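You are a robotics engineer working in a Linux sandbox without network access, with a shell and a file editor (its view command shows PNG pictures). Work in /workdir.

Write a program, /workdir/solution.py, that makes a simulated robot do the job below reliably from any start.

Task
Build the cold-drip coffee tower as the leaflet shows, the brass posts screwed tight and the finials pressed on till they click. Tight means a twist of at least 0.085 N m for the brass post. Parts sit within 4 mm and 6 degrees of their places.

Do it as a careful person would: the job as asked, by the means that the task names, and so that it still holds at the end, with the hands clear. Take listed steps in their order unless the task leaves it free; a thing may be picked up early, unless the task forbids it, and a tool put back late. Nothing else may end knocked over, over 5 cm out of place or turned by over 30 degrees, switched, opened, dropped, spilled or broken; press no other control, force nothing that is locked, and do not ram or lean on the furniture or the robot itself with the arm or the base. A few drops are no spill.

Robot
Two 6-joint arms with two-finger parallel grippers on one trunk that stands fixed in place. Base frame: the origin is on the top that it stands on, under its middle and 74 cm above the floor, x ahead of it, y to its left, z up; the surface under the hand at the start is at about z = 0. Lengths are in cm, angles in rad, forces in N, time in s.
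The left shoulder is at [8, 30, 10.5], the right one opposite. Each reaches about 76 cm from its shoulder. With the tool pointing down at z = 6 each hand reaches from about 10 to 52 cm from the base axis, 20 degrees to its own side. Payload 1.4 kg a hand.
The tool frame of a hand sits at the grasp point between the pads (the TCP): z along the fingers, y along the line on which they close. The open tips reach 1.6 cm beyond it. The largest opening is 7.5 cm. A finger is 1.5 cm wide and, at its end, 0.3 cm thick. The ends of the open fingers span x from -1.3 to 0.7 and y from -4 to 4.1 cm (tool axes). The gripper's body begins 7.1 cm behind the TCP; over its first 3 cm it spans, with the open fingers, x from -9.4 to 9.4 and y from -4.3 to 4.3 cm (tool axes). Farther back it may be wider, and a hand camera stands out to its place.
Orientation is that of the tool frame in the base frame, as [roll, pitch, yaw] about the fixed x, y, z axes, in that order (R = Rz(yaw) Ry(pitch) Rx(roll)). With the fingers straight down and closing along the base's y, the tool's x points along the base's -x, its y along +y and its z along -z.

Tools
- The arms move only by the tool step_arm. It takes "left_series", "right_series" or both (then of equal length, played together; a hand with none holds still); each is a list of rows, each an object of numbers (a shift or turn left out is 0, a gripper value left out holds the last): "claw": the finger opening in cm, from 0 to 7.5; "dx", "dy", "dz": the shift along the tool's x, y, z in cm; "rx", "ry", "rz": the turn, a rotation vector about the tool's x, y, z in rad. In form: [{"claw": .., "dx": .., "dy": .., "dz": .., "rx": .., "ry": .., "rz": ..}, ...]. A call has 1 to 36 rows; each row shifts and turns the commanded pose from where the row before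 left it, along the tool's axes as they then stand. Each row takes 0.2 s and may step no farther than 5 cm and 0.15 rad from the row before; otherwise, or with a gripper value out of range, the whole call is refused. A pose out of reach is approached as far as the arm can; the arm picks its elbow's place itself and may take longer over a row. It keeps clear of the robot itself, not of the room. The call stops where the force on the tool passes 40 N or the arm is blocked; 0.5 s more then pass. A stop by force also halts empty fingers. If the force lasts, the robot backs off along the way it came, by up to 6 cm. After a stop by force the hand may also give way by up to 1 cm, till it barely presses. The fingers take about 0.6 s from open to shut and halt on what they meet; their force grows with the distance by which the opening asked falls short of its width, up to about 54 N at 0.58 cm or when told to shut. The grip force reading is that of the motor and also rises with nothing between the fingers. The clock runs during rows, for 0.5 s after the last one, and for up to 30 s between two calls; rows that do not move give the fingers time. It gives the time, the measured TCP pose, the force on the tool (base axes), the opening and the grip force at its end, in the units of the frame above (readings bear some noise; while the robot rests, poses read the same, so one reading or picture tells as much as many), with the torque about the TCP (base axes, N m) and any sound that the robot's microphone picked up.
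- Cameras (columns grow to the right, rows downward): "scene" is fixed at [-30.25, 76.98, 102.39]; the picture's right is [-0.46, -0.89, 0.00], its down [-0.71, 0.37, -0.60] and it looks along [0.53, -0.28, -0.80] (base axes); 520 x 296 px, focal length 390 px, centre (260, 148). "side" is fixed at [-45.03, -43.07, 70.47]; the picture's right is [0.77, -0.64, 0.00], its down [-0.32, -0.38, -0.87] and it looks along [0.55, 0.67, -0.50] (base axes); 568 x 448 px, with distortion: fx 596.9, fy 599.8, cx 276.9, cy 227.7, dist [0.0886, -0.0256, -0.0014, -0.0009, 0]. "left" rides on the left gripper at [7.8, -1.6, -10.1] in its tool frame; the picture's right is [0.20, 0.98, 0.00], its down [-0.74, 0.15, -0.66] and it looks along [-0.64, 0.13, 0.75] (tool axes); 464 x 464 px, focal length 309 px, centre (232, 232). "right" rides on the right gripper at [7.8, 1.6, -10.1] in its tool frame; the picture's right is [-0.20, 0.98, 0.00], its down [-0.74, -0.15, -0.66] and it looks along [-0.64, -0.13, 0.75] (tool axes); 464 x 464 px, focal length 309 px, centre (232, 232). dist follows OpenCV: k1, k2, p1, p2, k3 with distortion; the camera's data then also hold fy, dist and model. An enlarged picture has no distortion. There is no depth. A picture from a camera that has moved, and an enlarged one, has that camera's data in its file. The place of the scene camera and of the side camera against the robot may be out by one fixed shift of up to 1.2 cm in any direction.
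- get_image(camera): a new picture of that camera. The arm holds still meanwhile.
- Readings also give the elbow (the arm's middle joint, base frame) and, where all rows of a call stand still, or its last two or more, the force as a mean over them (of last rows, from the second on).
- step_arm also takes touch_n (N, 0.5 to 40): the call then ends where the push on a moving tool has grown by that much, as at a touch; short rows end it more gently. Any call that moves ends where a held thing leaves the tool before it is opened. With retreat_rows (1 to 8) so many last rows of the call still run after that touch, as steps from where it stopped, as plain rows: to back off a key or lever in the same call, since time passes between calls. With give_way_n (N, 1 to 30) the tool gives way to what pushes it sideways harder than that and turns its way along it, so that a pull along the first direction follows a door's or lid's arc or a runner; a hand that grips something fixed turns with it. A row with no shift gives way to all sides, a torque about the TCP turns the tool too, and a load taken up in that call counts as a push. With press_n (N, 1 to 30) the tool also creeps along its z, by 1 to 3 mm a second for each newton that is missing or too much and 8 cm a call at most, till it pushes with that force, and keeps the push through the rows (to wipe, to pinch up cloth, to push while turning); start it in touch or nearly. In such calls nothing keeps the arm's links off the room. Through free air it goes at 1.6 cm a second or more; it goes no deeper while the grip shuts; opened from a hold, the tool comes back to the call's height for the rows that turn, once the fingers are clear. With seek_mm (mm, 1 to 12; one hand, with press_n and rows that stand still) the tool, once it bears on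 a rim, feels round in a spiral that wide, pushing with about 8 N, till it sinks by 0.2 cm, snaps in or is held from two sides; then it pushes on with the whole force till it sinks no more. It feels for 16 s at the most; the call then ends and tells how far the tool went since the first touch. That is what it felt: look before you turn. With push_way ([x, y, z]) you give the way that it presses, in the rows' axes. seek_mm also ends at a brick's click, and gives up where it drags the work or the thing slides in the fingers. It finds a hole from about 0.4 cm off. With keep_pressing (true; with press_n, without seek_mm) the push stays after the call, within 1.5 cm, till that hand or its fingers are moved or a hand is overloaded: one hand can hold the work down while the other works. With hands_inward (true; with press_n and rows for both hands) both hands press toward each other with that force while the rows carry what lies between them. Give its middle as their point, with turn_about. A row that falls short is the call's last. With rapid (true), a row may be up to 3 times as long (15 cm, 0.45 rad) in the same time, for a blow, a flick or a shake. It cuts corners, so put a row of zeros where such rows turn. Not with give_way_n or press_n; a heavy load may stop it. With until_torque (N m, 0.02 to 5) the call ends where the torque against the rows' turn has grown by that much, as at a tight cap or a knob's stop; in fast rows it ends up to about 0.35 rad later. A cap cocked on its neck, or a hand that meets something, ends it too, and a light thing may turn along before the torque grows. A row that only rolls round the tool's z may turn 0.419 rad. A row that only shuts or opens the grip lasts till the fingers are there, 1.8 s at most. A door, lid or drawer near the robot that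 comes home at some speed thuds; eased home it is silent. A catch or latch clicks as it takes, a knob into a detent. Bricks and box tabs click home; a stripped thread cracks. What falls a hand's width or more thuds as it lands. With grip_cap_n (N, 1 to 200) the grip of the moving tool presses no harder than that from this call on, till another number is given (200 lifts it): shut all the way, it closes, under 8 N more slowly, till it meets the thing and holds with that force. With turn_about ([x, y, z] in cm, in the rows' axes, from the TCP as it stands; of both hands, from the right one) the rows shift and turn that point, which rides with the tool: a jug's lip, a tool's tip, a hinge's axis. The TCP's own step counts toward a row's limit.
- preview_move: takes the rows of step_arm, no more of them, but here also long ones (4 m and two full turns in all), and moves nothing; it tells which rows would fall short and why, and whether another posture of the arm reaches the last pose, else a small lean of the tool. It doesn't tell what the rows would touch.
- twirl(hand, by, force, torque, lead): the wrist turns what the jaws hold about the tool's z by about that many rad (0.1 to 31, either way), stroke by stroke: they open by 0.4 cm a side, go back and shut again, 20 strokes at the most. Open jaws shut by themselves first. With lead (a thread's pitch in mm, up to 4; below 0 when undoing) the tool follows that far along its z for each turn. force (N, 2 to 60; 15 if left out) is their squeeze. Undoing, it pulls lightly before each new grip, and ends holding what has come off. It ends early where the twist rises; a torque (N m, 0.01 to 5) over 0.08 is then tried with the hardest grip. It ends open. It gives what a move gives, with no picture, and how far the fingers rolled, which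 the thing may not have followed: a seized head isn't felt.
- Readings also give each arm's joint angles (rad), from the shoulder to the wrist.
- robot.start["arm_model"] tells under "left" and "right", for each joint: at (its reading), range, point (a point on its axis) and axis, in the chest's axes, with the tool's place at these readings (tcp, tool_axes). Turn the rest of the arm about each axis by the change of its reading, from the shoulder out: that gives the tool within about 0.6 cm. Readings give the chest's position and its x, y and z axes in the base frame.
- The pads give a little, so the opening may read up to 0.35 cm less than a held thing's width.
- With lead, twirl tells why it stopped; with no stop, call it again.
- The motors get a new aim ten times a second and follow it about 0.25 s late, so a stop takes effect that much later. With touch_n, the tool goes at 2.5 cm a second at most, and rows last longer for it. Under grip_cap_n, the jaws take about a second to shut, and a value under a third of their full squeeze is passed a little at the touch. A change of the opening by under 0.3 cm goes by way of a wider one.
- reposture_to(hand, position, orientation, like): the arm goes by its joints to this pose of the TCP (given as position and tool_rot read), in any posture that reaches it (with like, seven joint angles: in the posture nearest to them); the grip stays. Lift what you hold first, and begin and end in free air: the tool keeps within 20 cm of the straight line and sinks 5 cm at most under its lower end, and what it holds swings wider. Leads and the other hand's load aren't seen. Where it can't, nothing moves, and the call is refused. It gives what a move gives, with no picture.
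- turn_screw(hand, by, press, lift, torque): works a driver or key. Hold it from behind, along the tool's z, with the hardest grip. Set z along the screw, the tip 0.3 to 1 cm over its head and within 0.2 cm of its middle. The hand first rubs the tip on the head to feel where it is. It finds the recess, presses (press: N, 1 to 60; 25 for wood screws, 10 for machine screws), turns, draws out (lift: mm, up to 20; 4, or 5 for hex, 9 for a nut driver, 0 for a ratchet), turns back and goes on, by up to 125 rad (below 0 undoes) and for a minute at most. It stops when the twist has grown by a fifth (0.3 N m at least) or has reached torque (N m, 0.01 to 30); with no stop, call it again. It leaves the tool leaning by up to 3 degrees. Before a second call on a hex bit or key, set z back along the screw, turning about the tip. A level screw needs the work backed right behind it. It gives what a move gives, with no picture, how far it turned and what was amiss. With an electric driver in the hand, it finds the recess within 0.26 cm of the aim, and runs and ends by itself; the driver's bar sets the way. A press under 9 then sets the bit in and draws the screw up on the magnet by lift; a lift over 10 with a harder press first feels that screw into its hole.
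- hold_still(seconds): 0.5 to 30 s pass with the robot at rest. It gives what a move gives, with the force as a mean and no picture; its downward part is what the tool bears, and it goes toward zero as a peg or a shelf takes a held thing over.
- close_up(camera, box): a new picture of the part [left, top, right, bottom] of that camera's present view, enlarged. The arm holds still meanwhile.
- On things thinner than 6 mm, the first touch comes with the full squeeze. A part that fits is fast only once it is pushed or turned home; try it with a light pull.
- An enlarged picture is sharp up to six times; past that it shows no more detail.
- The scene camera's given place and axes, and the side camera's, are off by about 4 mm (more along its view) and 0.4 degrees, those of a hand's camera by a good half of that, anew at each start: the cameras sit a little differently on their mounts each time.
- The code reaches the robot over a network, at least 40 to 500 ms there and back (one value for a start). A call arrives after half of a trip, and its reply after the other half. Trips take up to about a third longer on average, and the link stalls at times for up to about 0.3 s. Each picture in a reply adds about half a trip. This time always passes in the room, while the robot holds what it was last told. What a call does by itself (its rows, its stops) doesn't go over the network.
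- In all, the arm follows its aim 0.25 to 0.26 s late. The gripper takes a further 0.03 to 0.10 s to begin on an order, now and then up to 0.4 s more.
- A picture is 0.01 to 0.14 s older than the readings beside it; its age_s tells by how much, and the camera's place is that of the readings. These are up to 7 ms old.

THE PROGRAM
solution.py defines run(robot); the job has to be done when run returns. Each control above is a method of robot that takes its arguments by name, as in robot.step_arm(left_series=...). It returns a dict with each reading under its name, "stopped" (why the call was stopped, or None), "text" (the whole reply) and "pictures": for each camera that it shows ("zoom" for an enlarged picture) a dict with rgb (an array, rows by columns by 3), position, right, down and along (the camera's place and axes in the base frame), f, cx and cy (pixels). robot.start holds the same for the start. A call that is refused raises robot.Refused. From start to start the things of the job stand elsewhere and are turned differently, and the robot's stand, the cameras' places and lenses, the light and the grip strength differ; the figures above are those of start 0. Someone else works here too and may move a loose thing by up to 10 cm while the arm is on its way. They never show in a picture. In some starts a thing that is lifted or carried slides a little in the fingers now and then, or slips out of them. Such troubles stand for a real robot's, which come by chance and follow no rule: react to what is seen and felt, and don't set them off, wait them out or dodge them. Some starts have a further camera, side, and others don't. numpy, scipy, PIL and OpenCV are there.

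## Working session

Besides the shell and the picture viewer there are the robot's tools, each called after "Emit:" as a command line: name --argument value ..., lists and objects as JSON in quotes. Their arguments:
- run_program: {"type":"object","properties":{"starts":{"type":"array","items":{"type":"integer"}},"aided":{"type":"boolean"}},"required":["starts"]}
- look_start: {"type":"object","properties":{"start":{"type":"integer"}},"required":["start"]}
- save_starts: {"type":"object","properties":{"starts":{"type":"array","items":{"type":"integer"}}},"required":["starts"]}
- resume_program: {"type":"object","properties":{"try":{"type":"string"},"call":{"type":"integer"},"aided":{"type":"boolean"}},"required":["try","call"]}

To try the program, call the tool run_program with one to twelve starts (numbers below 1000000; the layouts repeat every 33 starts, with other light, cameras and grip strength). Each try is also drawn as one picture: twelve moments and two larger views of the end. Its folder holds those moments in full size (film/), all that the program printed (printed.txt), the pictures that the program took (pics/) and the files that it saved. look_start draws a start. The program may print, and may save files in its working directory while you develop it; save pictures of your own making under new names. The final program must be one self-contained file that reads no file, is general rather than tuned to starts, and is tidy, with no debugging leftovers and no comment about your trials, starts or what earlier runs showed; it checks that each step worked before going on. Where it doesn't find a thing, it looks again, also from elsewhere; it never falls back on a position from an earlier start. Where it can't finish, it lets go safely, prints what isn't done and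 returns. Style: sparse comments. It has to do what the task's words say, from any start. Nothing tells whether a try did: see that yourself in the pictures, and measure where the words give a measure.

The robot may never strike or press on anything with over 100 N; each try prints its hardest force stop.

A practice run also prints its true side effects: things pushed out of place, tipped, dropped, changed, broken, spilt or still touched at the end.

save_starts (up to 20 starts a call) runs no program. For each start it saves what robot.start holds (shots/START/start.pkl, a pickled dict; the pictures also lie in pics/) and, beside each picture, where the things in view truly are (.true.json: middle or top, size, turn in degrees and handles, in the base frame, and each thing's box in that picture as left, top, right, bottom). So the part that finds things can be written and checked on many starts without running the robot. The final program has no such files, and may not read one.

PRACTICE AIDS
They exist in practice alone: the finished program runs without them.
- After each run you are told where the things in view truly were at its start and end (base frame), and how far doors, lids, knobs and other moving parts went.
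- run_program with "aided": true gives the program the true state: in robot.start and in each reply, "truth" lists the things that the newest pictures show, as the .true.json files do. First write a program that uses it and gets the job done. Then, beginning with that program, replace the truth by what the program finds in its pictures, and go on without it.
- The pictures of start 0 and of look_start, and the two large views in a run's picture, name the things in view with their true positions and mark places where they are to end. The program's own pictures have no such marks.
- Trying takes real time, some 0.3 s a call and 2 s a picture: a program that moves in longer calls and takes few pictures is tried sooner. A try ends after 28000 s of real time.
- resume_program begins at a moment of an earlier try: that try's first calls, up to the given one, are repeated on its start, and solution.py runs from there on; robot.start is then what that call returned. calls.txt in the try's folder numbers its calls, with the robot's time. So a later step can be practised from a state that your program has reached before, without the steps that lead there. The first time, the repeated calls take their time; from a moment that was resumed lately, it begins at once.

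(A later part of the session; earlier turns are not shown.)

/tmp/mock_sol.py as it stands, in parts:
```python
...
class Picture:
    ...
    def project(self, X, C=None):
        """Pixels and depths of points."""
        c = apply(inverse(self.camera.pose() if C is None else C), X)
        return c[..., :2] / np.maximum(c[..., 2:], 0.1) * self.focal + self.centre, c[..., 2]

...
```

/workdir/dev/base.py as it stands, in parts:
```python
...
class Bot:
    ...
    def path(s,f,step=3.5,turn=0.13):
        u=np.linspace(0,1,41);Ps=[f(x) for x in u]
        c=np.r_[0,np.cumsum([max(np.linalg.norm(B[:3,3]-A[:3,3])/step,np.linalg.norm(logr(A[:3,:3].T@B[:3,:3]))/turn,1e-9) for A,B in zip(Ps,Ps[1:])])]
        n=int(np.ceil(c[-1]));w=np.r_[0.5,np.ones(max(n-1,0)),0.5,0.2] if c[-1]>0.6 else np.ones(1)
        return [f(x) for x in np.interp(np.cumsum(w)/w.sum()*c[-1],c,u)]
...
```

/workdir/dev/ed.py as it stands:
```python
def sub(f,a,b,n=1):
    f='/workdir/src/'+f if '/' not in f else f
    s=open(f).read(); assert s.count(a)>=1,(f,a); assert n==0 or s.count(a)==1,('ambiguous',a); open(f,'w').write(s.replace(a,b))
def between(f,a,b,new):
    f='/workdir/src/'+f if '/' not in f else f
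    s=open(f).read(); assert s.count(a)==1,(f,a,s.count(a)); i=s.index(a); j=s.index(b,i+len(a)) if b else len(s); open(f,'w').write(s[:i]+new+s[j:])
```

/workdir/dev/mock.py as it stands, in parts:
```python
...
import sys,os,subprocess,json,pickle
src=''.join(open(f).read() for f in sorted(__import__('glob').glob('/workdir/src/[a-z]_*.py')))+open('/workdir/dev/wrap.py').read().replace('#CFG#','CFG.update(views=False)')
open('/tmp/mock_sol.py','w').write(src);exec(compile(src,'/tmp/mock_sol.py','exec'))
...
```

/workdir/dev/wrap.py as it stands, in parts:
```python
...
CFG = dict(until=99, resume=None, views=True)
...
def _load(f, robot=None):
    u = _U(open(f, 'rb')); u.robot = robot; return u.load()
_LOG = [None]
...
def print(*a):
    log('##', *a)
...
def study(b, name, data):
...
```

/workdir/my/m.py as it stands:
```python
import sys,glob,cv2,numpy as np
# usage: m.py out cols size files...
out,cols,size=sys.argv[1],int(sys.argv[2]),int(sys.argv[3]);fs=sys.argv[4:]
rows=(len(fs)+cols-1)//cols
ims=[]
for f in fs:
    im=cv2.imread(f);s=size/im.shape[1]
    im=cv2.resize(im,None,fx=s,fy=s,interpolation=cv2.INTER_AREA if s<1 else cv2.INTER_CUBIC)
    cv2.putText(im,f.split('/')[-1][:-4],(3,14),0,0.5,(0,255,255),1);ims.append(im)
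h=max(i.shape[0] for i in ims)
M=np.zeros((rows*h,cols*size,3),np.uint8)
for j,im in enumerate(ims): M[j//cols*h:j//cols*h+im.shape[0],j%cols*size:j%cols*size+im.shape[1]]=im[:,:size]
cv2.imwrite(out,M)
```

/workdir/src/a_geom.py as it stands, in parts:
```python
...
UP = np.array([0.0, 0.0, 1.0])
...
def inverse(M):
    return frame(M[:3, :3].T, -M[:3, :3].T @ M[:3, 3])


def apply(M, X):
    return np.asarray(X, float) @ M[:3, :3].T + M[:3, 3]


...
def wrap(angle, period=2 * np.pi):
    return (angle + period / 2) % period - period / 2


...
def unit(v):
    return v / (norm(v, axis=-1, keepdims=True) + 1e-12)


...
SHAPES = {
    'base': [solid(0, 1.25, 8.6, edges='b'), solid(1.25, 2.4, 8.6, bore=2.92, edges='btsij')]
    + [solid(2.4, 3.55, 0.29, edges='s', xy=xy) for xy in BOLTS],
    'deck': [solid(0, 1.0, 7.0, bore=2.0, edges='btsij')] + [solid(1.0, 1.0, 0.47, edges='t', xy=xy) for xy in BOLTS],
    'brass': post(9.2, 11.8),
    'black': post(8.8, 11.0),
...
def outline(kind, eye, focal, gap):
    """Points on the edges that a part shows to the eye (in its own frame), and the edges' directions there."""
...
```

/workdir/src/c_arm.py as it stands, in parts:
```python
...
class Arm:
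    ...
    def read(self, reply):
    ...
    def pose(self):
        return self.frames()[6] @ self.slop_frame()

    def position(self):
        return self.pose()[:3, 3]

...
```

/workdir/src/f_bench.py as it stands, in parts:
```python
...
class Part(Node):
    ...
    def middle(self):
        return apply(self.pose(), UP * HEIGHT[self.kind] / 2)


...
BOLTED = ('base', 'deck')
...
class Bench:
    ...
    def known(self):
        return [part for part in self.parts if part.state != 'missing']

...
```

View /workdir/runs/021_start0/film.png

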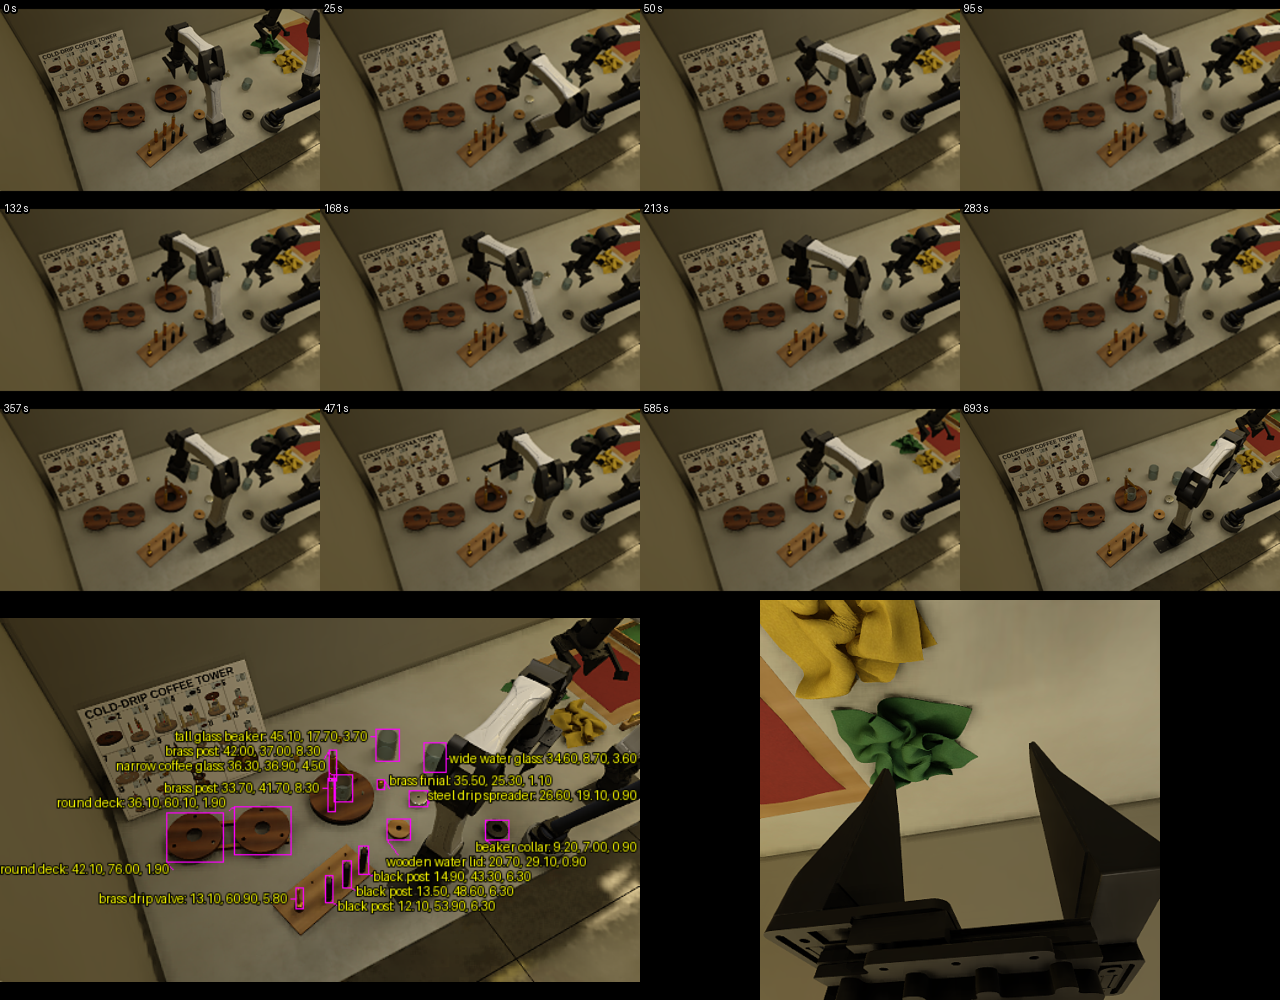

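```bash
cd /workdir; cat my/sh1.py; ls runs/020_start0/pics | head -20; ls runs/020_start0/looks | head -50 | tr '\n' ' '; mkdir -p data/020; for s in 0 1 3 4; do mkdir -p data/020/$s; cp -r runs/020_start$s/{looks,pics,log.txt,moves.pkl,ck00.pkl} data/020/$s/; done; du -sh data/020
```

```text
exec(open('/workdir/dev/off.py').read())
def load(f):
    d=json.load(open(f+'.json'));d['rgb']=cv2.imread(f+'.png')[:,:,::-1].copy();return d
P='/workdir/runs/017_start0/pics/'
ims=[]
for f,pos in (('031_left',(41.6,37,9.4)),('047_left',(42,37,2.7)),('049_left',(42,37,2.7)),('044_left',(42,37,2.7))):
    d=load(P+f);res=[]
    for sh in np.arange(8.8,9.71,0.1):
        SHAPES['brass']=[solid(0,sh,0.85),solid(sh,11.37,0.4,edges='bs'),solid(11.37,11.8,0.4,0.23,edges='ts')]
        best=None
        for dz in (-0.4,0,0.4):
            est=Filter();cam=Node(est,'camera',camera_pose(d),spread(.2,.2,2,2));pic=Picture(cam,d);n=Node(est,'brass',at(np.array(pos)+[0,0,dz]),spread(.6,.6,3,0))
            L=track(est,[(pic,n)],[n],[])
            for k in range(2):
                n.loosen(spread(.1,.1,1,0));L=track(est,[(pic,n)],[n],[],search=False)
            if L and (not best or L[0].quality>best[0]): best=(L[0].quality,sh,draw(pic,L,3),L[0].uv)
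        res.append(best)
    print(f,' '.join('%.1f:%.2f'%(r[1],r[0]) for r in res))
    q,sh,im,uv=max(res,key=lambda r:r[0]);c=np.clip((uv.min(0)+uv.max(0))/2*3,[250,400],1392-np.array([250,400])).astype(int);ims.append(im[c[1]-400:c[1]+400,c[0]-250:c[0]+250])
cv2.imwrite('/workdir/my/a.png',np.hstack(ims))
000_left.json
000_left.png
000_right.json
000_right.png
000_scene.json
000_scene.png
000_side.json
000_side.png
003_zoom.json
003_zoom.png
004_zoom.json
004_zoom.png
005_zoom.json
005_zoom.png
006_zoom.json
006_zoom.png
007_zoom.json
007_zoom.png
008_zoom.json
008_zoom.png
0009.pkl 0010.pkl 0012.pkl 0014.pkl 0016.pkl 0018.pkl 0020.pkl 0025.pkl 0028.pkl 0036.pkl 0038.pkl 0069.pkl 0071.pkl 0076.pkl 0079.pkl 0089.pkl 0091.pkl 0122.pkl 0124.pkl 0129.pkl 0132.pkl 0134.pkl 0142.pkl 0144.pkl 0175.pkl 0177.pkl 0182.pkl 0185.pkl 0187.pkl 0197.pkl 0200.pkl 0205.pkl 0208.pkl 0216.pkl 0218.pkl 0223.pkl 0226.pkl 0228.pkl 0240.pkl 104M	data/020cp: cannot stat 'runs/020_start1/ck00.pkl': No such file or directory
```

View /workdir/my/leaf.png

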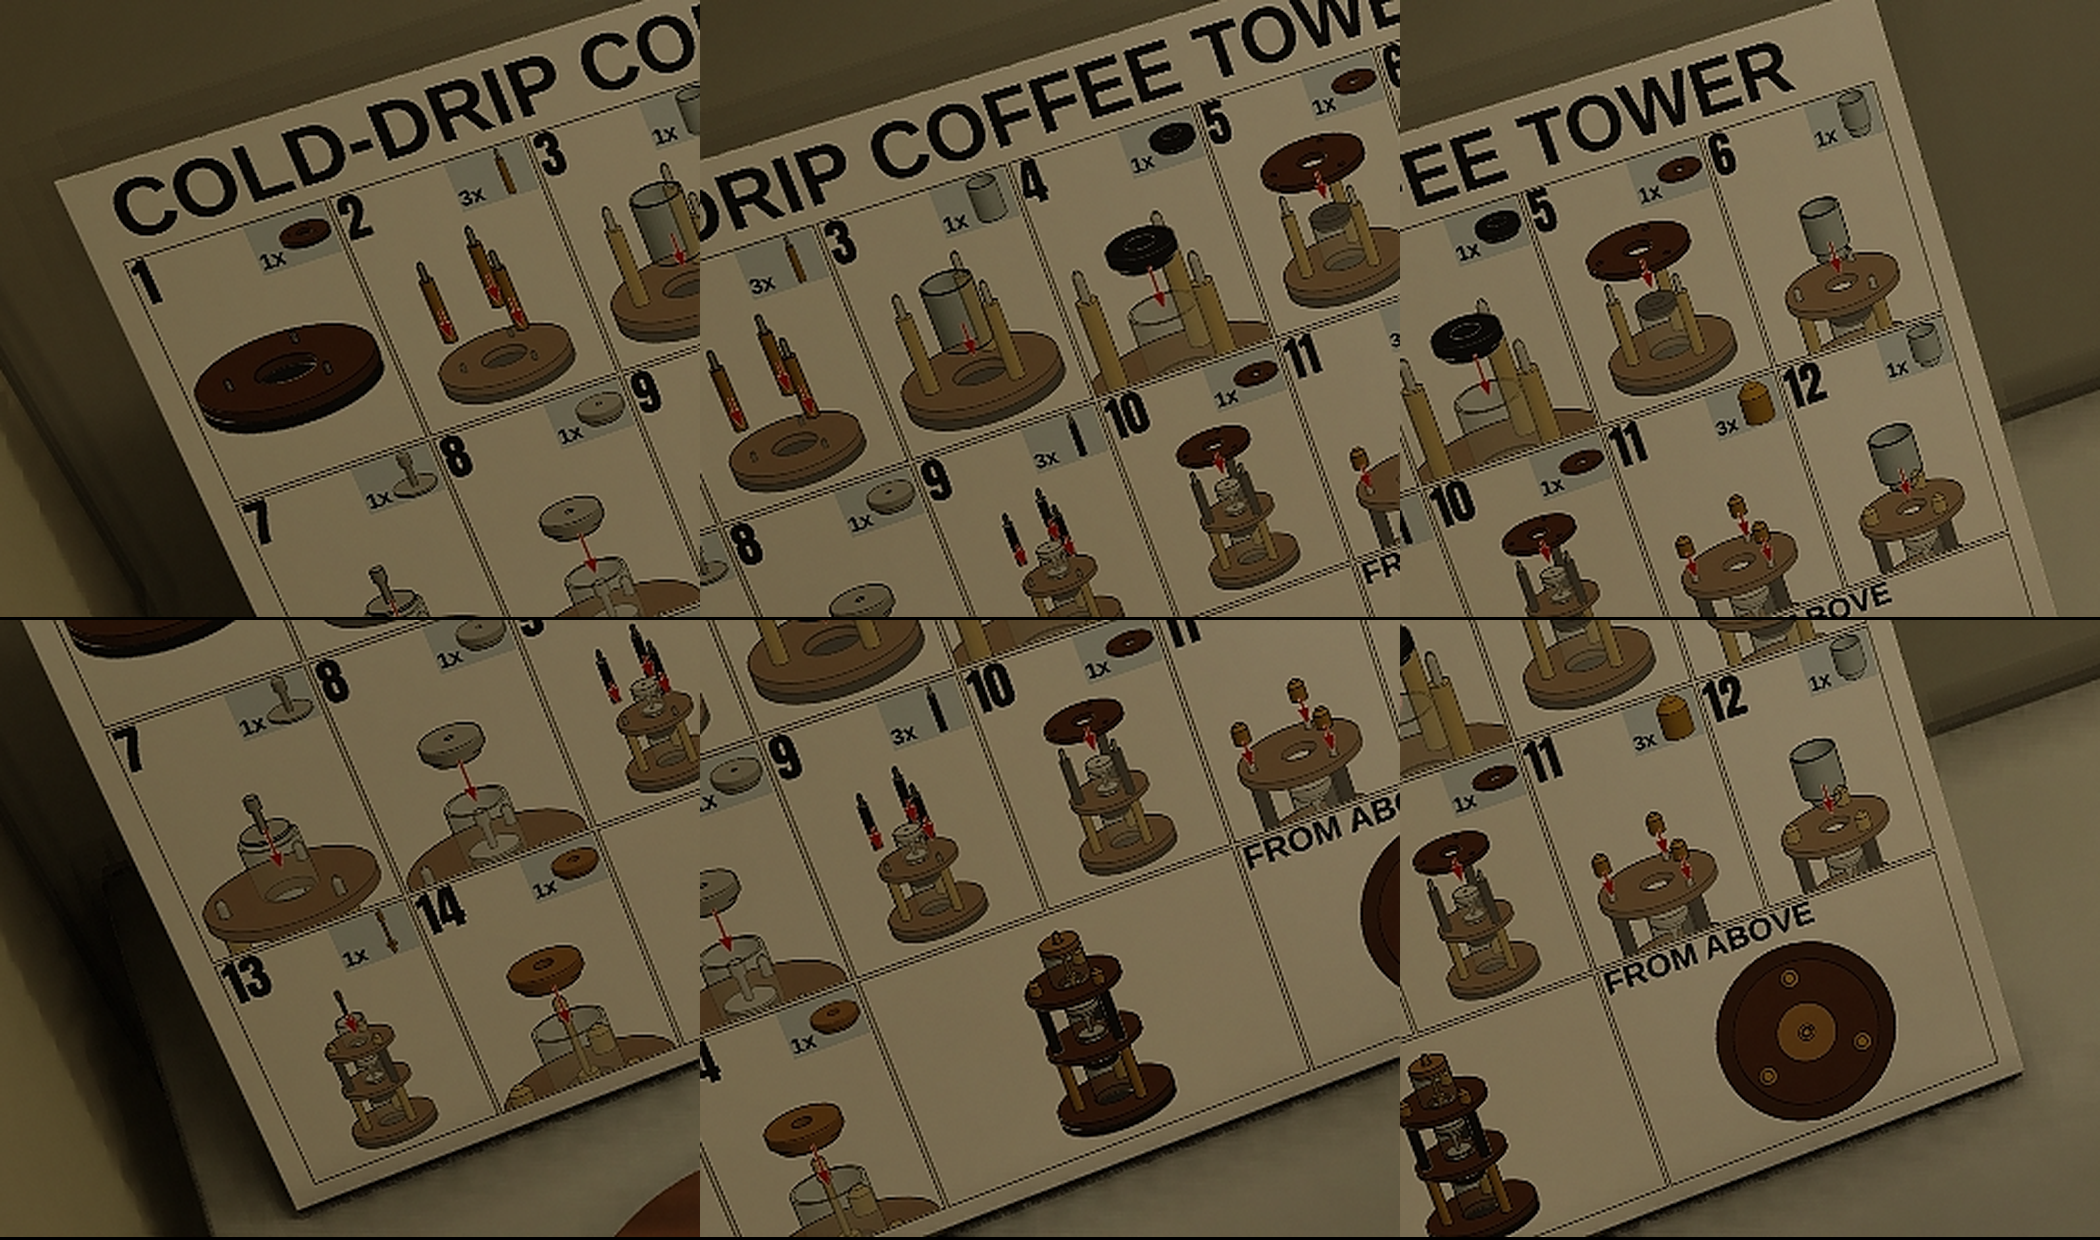

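```bash
cd /workdir; cat > dev/lk.py <<'E'
"""offline access to the looks of a run"""
import sys,os,glob,pickle
_src=''.join(open(f).read() for f in sorted(glob.glob('/workdir/src/[a-z]_*.py')))+open('/workdir/dev/wrap.py').read().replace('#CFG#','CFG.update(views=False)')
open('/tmp/lk_sol.py','w').write(_src);exec(compile(_src,'/tmp/lk_sol.py','exec'))
_LOG[0]=open('/dev/null','w');print=_print
class Dummy: n=0;pics=0;truth=None
def look_at(f):
    b,name,data,_,truth=_load(f,Dummy());d=os.path.dirname(os.path.dirname(f));n=int(os.path.basename(f)[:4])
    if data['rgb'] is None: data['rgb']=cv2.imread(glob.glob('%s/pics/%03d_*.png'%(d,n))[0])[:,:,::-1].copy()
    b.robot.truth=truth
    return b,name,data
E
cat > dev/cal.py <<'E'
"""cal.py 'glob of looks' kinds...: best (dr,dz) of every edge"""
exec(open('/workdir/dev/lk.py').read())
kinds=sys.argv[2:];acc={};D=np.arange(-0.5,0.501,0.025)
for f in sorted(glob.glob(sys.argv[1])):
    b,name,data=look_at(f)
    eye=b.cameras[name].position()
    if not any(p.kind in kinds and norm(p.middle()-eye)/data['f']<0.075 for p in b.known()): continue
    out=b.study(name,data)
    for p,l in out.items():
        if p.kind not in kinds or l.quality<0.42 or norm(p.middle()-eye)/data['f']>0.075: continue
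        pic=l.picture;M=p.pose();C=pic.camera.pose();own=apply(inverse(M),C[:3,3]);full=SHAPES[p.kind]
        sm=pic.smooth;gx=cv2.Sobel(sm,-1,1,0)/8;gy=cv2.Sobel(sm,-1,0,1)/8
        for i,s in enumerate(full):
            for e in s[7]:
                SHAPES[p.kind]=[s[:7]+(e,)]
                try: X,way=outline(p.kind,own,pic.focal[0],3.5)
                except ValueError: X=[]
                SHAPES[p.kind]=full
                if not len(X): continue
                uv=pic.project(apply(M,X),C)[0];k=norm(uv[:,None]-l.uv[None],axis=2).min(1)<0.6
                if k.sum()<2: continue
                X,way=X[k],way[k];rad=unit((X-[s[0],s[1],0])*[1,1,0])
                n=unit(pic.project(apply(M,X+0.01*way),C)[0]-uv[k])[:,::-1]*[-1,1]
                G=X[None,None]+D[:,None,None,None]*rad+D[None,:,None,None]*UP*(e!='s')
                q=(pic.project(apply(M,G.reshape(-1,3)),C)[0]-0.5).astype(np.float32).reshape(len(D)**2,-1,2)
                g=norm(cv2.remap(gx,q,None,1)*n[:,:1]+cv2.remap(gy,q,None,1)*n[:,1:],axis=2)
                g=g/(g.max(0)+2)
                a=acc.setdefault((p.kind,min(i,2) if p.kind in BOLTED else i,e),[0,0,s]);a[0]=a[0]+g.sum(1).reshape(len(D),-1);a[1]+=len(X)
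for (kind,i,e),(S,n,s) in sorted(acc.items(),key=lambda a:a[0]):
    S=S/n;r,z={'b':(s[4],s[2]),'t':(s[5],s[3]),'i':(s[6],s[3]),'j':(s[6],s[2]),'s':(s[4],0)}[e]
    if e=='s': S[:,np.arange(len(D))!=20]=0
    pk=np.argwhere(S==cv2.dilate(S,np.ones((7,7))));pk=pk[np.argsort(-S[tuple(pk.T)])[:2]]
    print('%-8s %d %s n%5d r %.2f z %.2f now %.2f'%(kind,i,e,n,r,z,S[20,20]),*['| r %.2f z %.2f (%.2f)'%(r+D[a],z+D[c],S[a,c]) for a,c in pk])
E
export OMP_NUM_THREADS=1; time python dev/cal.py 'data/020/[034]/looks/*.pkl' base deck brass black valve finial beaker collar lid narrow wide spreader filter
```

```text
Traceback (most recent call last):
  File "/workdir/dev/cal.py", line 5, in <module>
    b,name,data=look_at(f)
                ~~~~~~~^^^
  File "<string>", line 9, in look_at
IndexError: list index out of range

real	0m1.203s
user	0m0.902s
sys	0m0.074s
```

```bash
cd /workdir; ls data/020/0/pics | grep png | tr '\n' ' '; grep -n 'look' data/020/0/log.txt | awk '{print $2}' | tr '\n' ' '
```

```text
000_left.png 000_right.png 000_scene.png 000_side.png 003_zoom.png 004_zoom.png 005_zoom.png 006_zoom.png 007_zoom.png 008_zoom.png 010_left.png 011_right.png 014_left.png 017_right.png 019_left.png 022_right.png 024_left.png 031_left.png 034_zoom.png 045_left.png 047_left.png 090_left.png 093_left.png 098_left.png 102_zoom.png 113_left.png 116_left.png 153_left.png 155_left.png 161_left.png 164_zoom.png 166_zoom.png 174_left.png 177_left.png 212_left.png 214_left.png 220_left.png 223_zoom.png 225_zoom.png 235_left.png 239_left.png 244_left.png 247_zoom.png 256_left.png 258_left.png 263_left.png 266_zoom.png 268_zoom.png 281_left.png 8 9 10 12 14 16 18 20 25 28 36 38 69 71 76 79 89 91 122 124 129 132 134 142 144 175 177 182 185 187 197 200 205 208 216 218 223 226 228 240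 
```

```bash
cd /workdir; python - <<'E'
exec(open('/workdir/dev/ed.py').read())
sub('dev/lk.py',"b,name,data,_,truth=_load","b,name,data,k,truth=_load")
sub('dev/lk.py',"glob.glob('%s/pics/%03d_*.png'%(d,n))[0]","sorted((p for p in glob.glob(d+'/pics/*.png') if '/000_' not in p),key=lambda p:int(os.path.basename(p).split('_')[0]))[k-1]")
E
export OMP_NUM_THREADS=1; time python dev/cal.py 'data/020/[034]/looks/*.pkl' base deck brass black valve finial beaker collar lid narrow wide spreader filter
```

```text
base     0 b n  102 r 8.60 z 0.00 now 0.55 | r 8.62 z 0.15 (0.57) | r 8.38 z 0.50 (0.18)
base     1 b n  125 r 8.60 z 1.25 now 0.45 | r 8.60 z 1.25 (0.45) | r 8.65 z 0.75 (0.24)
base     1 i n 1553 r 2.92 z 2.40 now 0.65 | r 2.92 z 2.38 (0.66)
base     1 j n  873 r 2.92 z 1.25 now 0.19 | r 3.42 z 1.75 (0.24) | r 2.92 z 1.33 (0.23)
base     1 s n   56 r 8.60 z 0.00 now 0.72 | r 8.60 z 0.00 (0.72) | r 8.93 z 0.00 (0.06)
base     1 t n 1018 r 8.60 z 2.40 now 0.72 | r 8.60 z 2.43 (0.73) | r 8.72 z 2.78 (0.07)
base     2 s n  124 r 0.29 z 0.00 now 0.47 | r 0.29 z 0.00 (0.47) | r -0.16 z 0.00 (0.33)
beaker   0 b n  975 r 2.80 z 0.00 now 0.71 | r 2.83 z 0.08 (0.74) | r 3.00 z -0.22 (0.11)
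beaker   0 i n 1252 r 2.55 z 7.40 now 0.42 | r 2.80 z 7.40 (0.49) | r 2.55 z 7.40 (0.42)
beaker   0 s n 1219 r 2.80 z 0.00 now 0.83 | r 2.80 z 0.00 (0.83) | r 2.55 z 0.00 (0.10)
beaker   0 t n 1184 r 2.80 z 7.40 now 0.50 | r 2.80 z 7.40 (0.50) | r 2.55 z 7.40 (0.42)
black    0 b n   11 r 0.85 z 0.00 now 0.74 | r 0.80 z -0.15 (0.80) | r 1.30 z -0.50 (0.15)
black    0 s n  216 r 0.85 z 0.00 now 0.80 | r 0.85 z 0.00 (0.80) | r 1.35 z 0.00 (0.11)
black    0 t n  209 r 0.85 z 8.80 now 0.49 | r 0.45 z 9.30 (0.52) | r 0.85 z 8.78 (0.50)
black    1 b n   86 r 0.40 z 8.80 now 0.28 | r 0.43 z 9.28 (0.73) | r 0.85 z 8.75 (0.41)
black    1 s n  140 r 0.40 z 0.00 now 0.79 | r 0.40 z 0.00 (0.79) | r 0.78 z 0.00 (0.29)
black    2 s n   33 r 0.40 z 0.00 now 0.35 | r -0.02 z 0.00 (0.75) | r 0.15 z 0.00 (0.48)
black    2 t n  121 r 0.23 z 11.00 now 0.31 | r -0.09 z 10.78 (0.58) | r 0.08 z 10.75 (0.58)
brass    0 b n 2022 r 0.85 z 0.00 now 0.59 | r 0.85 z 0.00 (0.59) | r 0.55 z 0.50 (0.17)
brass    0 s n 4666 r 0.85 z 0.00 now 0.77 | r 0.85 z 0.00 (0.77) | r 1.25 z 0.00 (0.10)
brass    0 t n 1586 r 0.85 z 9.20 now 0.52 | r 0.85 z 9.20 (0.52) | r 0.43 z 9.65 (0.29)
brass    1 b n  704 r 0.40 z 9.20 now 0.26 | r 0.85 z 9.20 (0.46) | r 0.43 z 9.68 (0.36)
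brass    1 s n 1318 r 0.40 z 0.00 now 0.77 | r 0.40 z 0.00 (0.77) | r 0.78 z 0.00 (0.18)
brass    2 s n  210 r 0.40 z 0.00 now 0.58 | r 0.40 z 0.00 (0.58) | r 0.00 z 0.00 (0.49)
brass    2 t n  677 r 0.23 z 11.80 now 0.38 | r 0.01 z 11.73 (0.48) | r 0.23 z 11.78 (0.38)
collar   0 b n  304 r 2.40 z 0.00 now 0.31 | r 2.38 z 0.08 (0.56) | r 2.68 z 0.50 (0.43)
collar   1 b n  508 r 2.80 z 0.70 now 0.58 | r 2.80 z 0.68 (0.59) | r 2.62 z 0.25 (0.37)
collar   1 i n  687 r 1.20 z 1.70 now 0.48 | r 1.23 z 1.73 (0.49) | r 1.63 z 2.15 (0.14)
collar   1 s n   72 r 2.80 z 0.00 now 0.67 | r 2.80 z 0.00 (0.67) | r 2.35 z 0.00 (0.03)
collar   1 t n 1068 r 2.80 z 1.70 now 0.57 | r 2.78 z 1.70 (0.57) | r 3.20 z 1.90 (0.13)
deck     0 b n  347 r 7.00 z 0.00 now 0.61 | r 7.00 z 0.00 (0.61) | r 6.62 z 0.50 (0.15)
deck     0 i n  842 r 2.00 z 1.00 now 0.64 | r 2.00 z 1.00 (0.64) | r 1.50 z 0.58 (0.26)
deck     0 j n  380 r 2.00 z 0.00 now 0.57 | r 2.03 z 0.03 (0.69) | r 2.45 z 0.50 (0.15)
deck     0 s n   39 r 7.00 z 0.00 now 0.85 | r 7.00 z 0.00 (0.85) | r 7.48 z 0.00 (0.13)
deck     0 t n 1234 r 7.00 z 1.00 now 0.70 | r 7.00 z 1.00 (0.70) | r 7.35 z 1.45 (0.12)
deck     1 t n  158 r 0.47 z 1.00 now 0.81 | r 0.47 z 1.00 (0.81) | r -0.01 z 0.80 (0.62)
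deck     2 t n  479 r 0.47 z 1.00 now 0.70 | r 0.50 z 1.00 (0.71) | r -0.01 z 0.60 (0.27)
filter   0 b n  151 r 2.00 z 0.00 now 0.21 | r 2.00 z 0.30 (0.62) | r 1.83 z -0.32 (0.35)
filter   0 t n  277 r 2.00 z 0.30 now 0.65 | r 2.00 z 0.30 (0.65) | r 1.98 z -0.17 (0.22)
filter   1 s n   88 r 0.32 z 0.00 now 0.62 | r 0.30 z 0.00 (0.71) | r -0.18 z 0.00 (0.29)
filter   2 b n   61 r 0.54 z 2.60 now 0.56 | r 0.54 z 2.58 (0.58) | r 0.29 z 2.12 (0.36)
filter   2 s n   46 r 0.54 z 0.00 now 0.80 | r 0.54 z 0.00 (0.80) | r 0.09 z 0.00 (0.30)
filter   2 t n   99 r 0.54 z 3.70 now 0.45 | r 0.09 z 3.33 (0.69) | r 0.52 z 3.68 (0.55)
finial   0 b n   24 r 0.90 z 0.00 now 0.80 | r 0.90 z 0.00 (0.80) | r 0.40 z 0.28 (0.14)
finial   0 s n   13 r 0.90 z 0.00 now 0.86 | r 0.88 z 0.00 (0.87) | r 0.40 z 0.00 (0.12)
finial   1 s n    8 r 0.90 z 0.00 now 0.77 | r 0.93 z 0.00 (0.78) | r 0.50 z 0.00 (0.36)
finial   1 t n   33 r 0.51 z 2.20 now 0.44 | r 0.01 z 2.03 (0.53) | r 0.46 z 2.23 (0.47)
lid      0 b n   19 r 2.50 z 0.00 now 0.10 | r 2.70 z -0.10 (0.78) | r 2.83 z 0.50 (0.28)
lid      1 b n   24 r 2.90 z 0.70 now 0.45 | r 2.90 z 0.20 (0.69) | r 2.93 z 0.75 (0.47)
narrow   0 b n   31 r 1.72 z 0.00 now 0.24 | r 1.90 z 0.15 (0.73) | r 1.60 z -0.50 (0.37)
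narrow   0 s n    2 r 1.72 z 0.00 now 0.05 | r 1.90 z 0.00 (0.93) | r 1.67 z 0.00 (0.12)
narrow   1 b n   67 r 2.40 z 1.55 now 0.49 | r 2.43 z 1.68 (0.58) | r 2.15 z 2.00 (0.20)
narrow   1 i n   34 r 2.15 z 6.60 now 0.79 | r 2.15 z 6.60 (0.79) | r 2.43 z 6.58 (0.29)
narrow   1 s n   35 r 2.40 z 0.00 now 0.93 | r 2.40 z 0.00 (0.93) | r 2.15 z 0.00 (0.21)
narrow   1 t n   37 r 2.40 z 6.60 now 0.29 | r 2.15 z 6.60 (0.80) | r 2.40 z 6.60 (0.29)
spreader 1 b n    6 r 2.40 z 0.70 now 0.77 | r 2.35 z 0.45 (0.78) | r 2.40 z 0.75 (0.78)
spreader 1 i n    7 r 0.28 z 1.70 now 0.70 | r 0.28 z 1.73 (0.76) | r 0.01 z 1.35 (0.65)
spreader 1 s n    2 r 2.40 z 0.00 now 0.91 | r 2.40 z 0.00 (0.91) | r 2.88 z 0.00 (0.31)
spreader 1 t n   42 r 2.40 z 1.70 now 0.68 | r 2.40 z 1.65 (0.71) | r 2.75 z 1.70 (0.15)
valve    1 b n   23 r 0.90 z 1.70 now 0.30 | r 0.83 z 2.10 (0.66) | r 0.88 z 2.20 (0.65)
valve    1 t n   44 r 0.90 z 2.15 now 0.47 | r 0.83 z 2.13 (0.61) | r 0.40 z 2.43 (0.33)
valve    2 s n   72 r 0.26 z 0.00 now 0.74 | r 0.29 z 0.00 (0.74) | r -0.24 z 0.00 (0.63)
valve    3 b n   27 r 0.49 z 7.50 now 0.54 | r 0.49 z 7.45 (0.55) | r 0.52 z 8.00 (0.40)
valve    3 s n   31 r 0.49 z 0.00 now 0.80 | r 0.49 z 0.00 (0.80) | r 0.89 z 0.00 (0.22)
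valve    4 s n   10 r 0.49 z 0.00 now 0.61 | r 0.52 z 0.00 (0.70) | r -0.01 z 0.00 (0.45)
valve    4 t n   43 r 0.30 z 9.40 now 0.52 | r 0.33 z 9.40 (0.61) | r 0.00 z 9.03 (0.40)
wide     0 b n   27 r 1.72 z 0.00 now 0.48 | r 1.67 z -0.02 (0.50) | r 1.22 z -0.25 (0.44)
wide     0 s n    8 r 1.72 z 0.00 now 0.13 | r 1.92 z 0.00 (0.89) | r 1.45 z 0.00 (0.12)
wide     1 b n   55 r 2.90 z 1.75 now 0.46 | r 2.65 z 2.10 (0.53) | r 2.95 z 2.23 (0.52)
wide     1 i n   13 r 2.65 z 7.20 now 0.82 | r 2.65 z 7.20 (0.82) | r 2.90 z 7.20 (0.53)
wide     1 s n   16 r 2.90 z 0.00 now 0.89 | r 2.93 z 0.00 (0.91) | r 2.68 z 0.00 (0.29)
wide     1 t n   15 r 2.90 z 7.20 now 0.53 | r 2.65 z 7.20 (0.83) | r 2.90 z 7.20 (0.53)
real	1m16.613s
user	1m16.362s
sys	0m0.472s
```

```bash
cd /workdir; ls runs/021_start0/pics | grep png | head -20 | tr '\n' ' '; python my/m.py my/a.png 3 640 runs/021_start0/views/0252.jpg runs/020_start0/views/0208.jpg runs/020_start0/views/0185.jpg runs/020_start0/views/0226.jpg runs/020_start0/views/0028.jpg runs/021_start0/views/0244.jpg
```

```text
282_left.png 286_left.png 291_left.png 295_zoom.png 297_zoom.png 305_left.png 307_left.png 309_left.png 311_left.png 313_left.png 316_left.png 318_left.png 324_left.png 330_left.png 337_left.png 343_left.png 349_left.png 
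```

View /workdir/my/a.png

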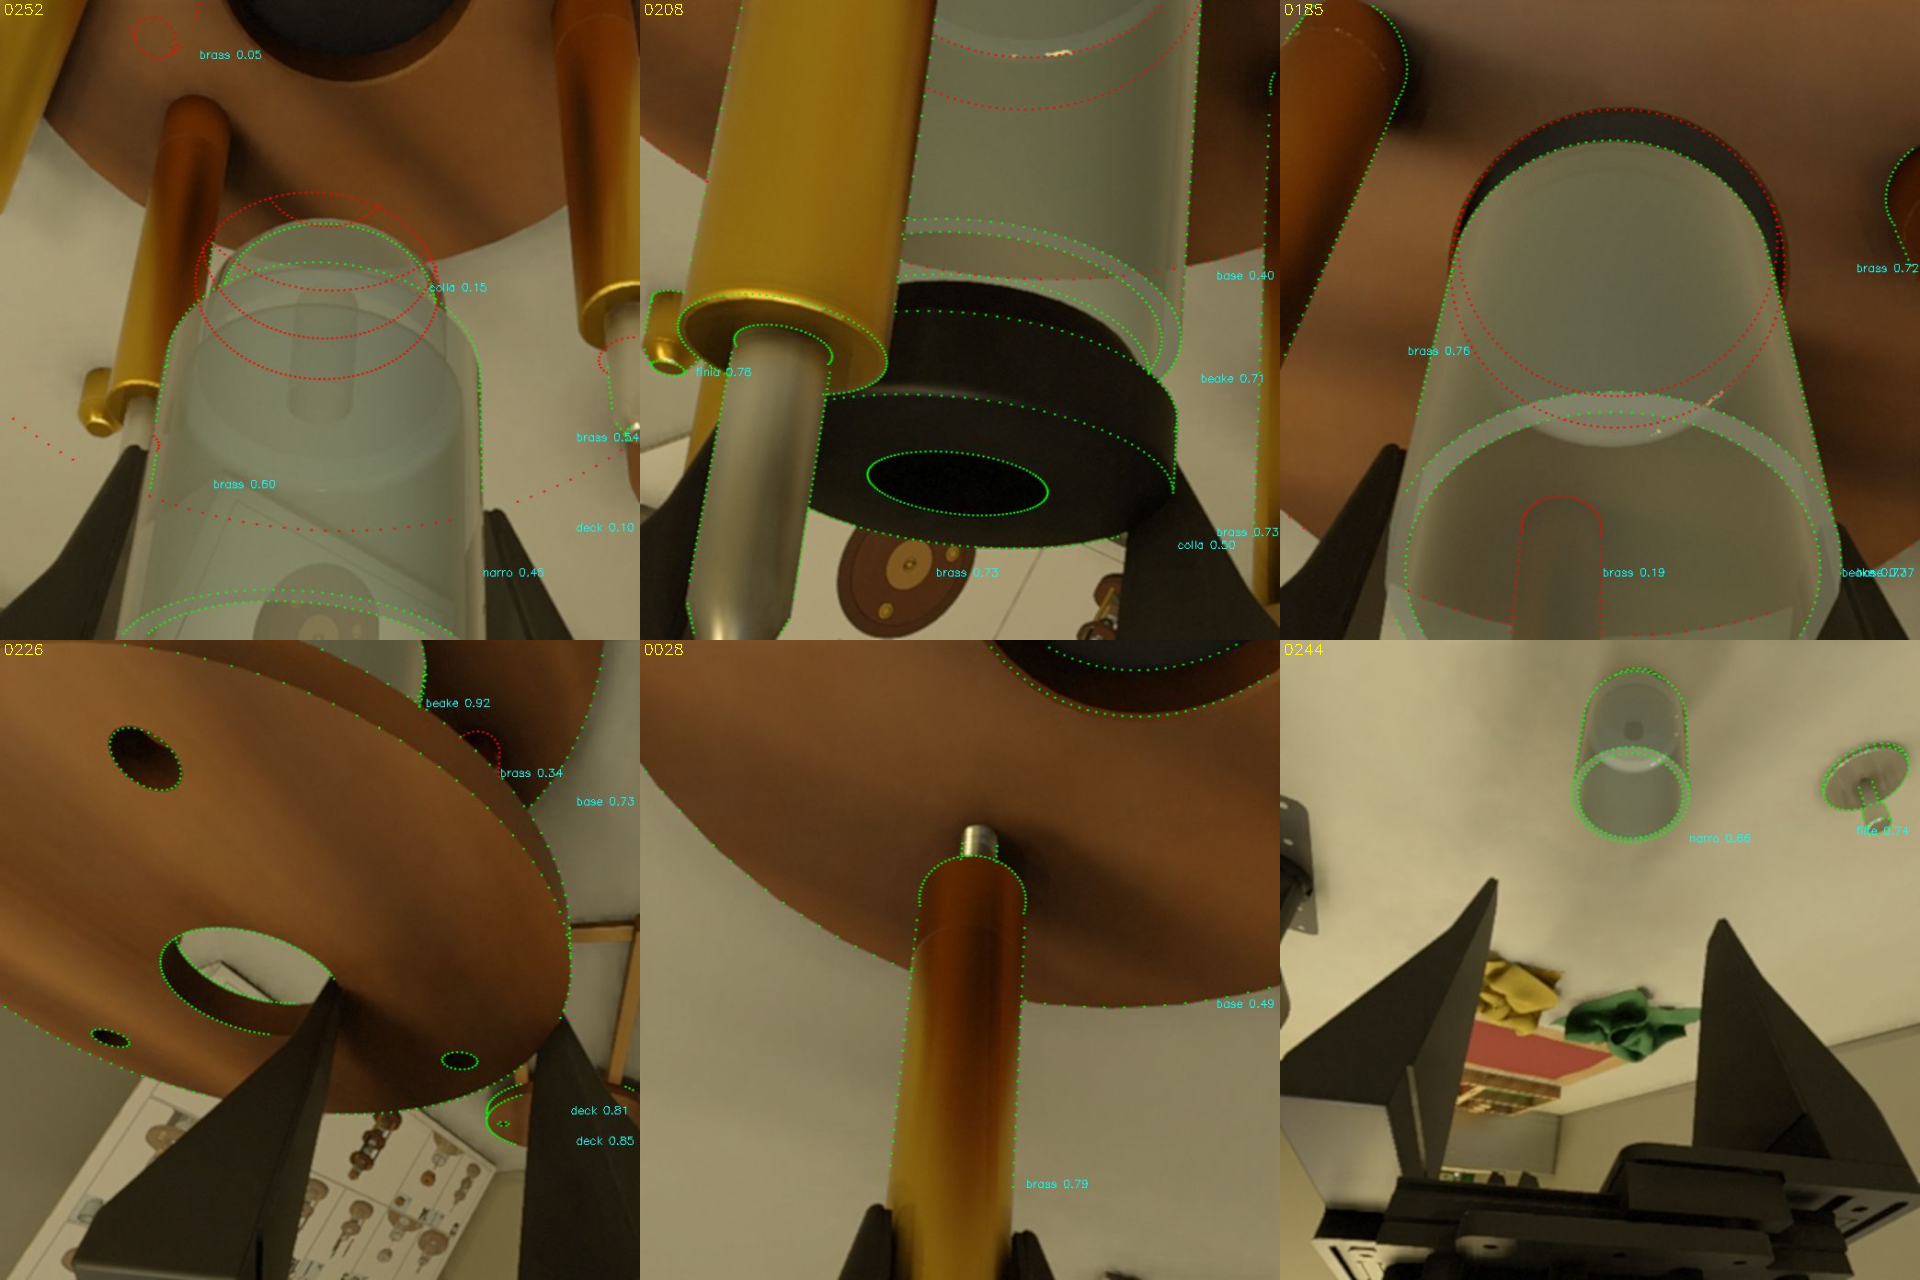

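```bash
cd /workdir; python my/m.py my/a.png 6 330 runs/020_start1/views/00{10,12,16,32,40,50,52,54,56,62,64,66}.jpg; python my/m.py my/b.png 2 990 runs/020_start1/views/00{06,28}.jpg; python -c "
import cv2,numpy as np
cv2.imwrite('my/a.png',np.vstack([cv2.imread('my/a.png'),cv2.imread('my/b.png')]))"
```

```text
(no output)
```

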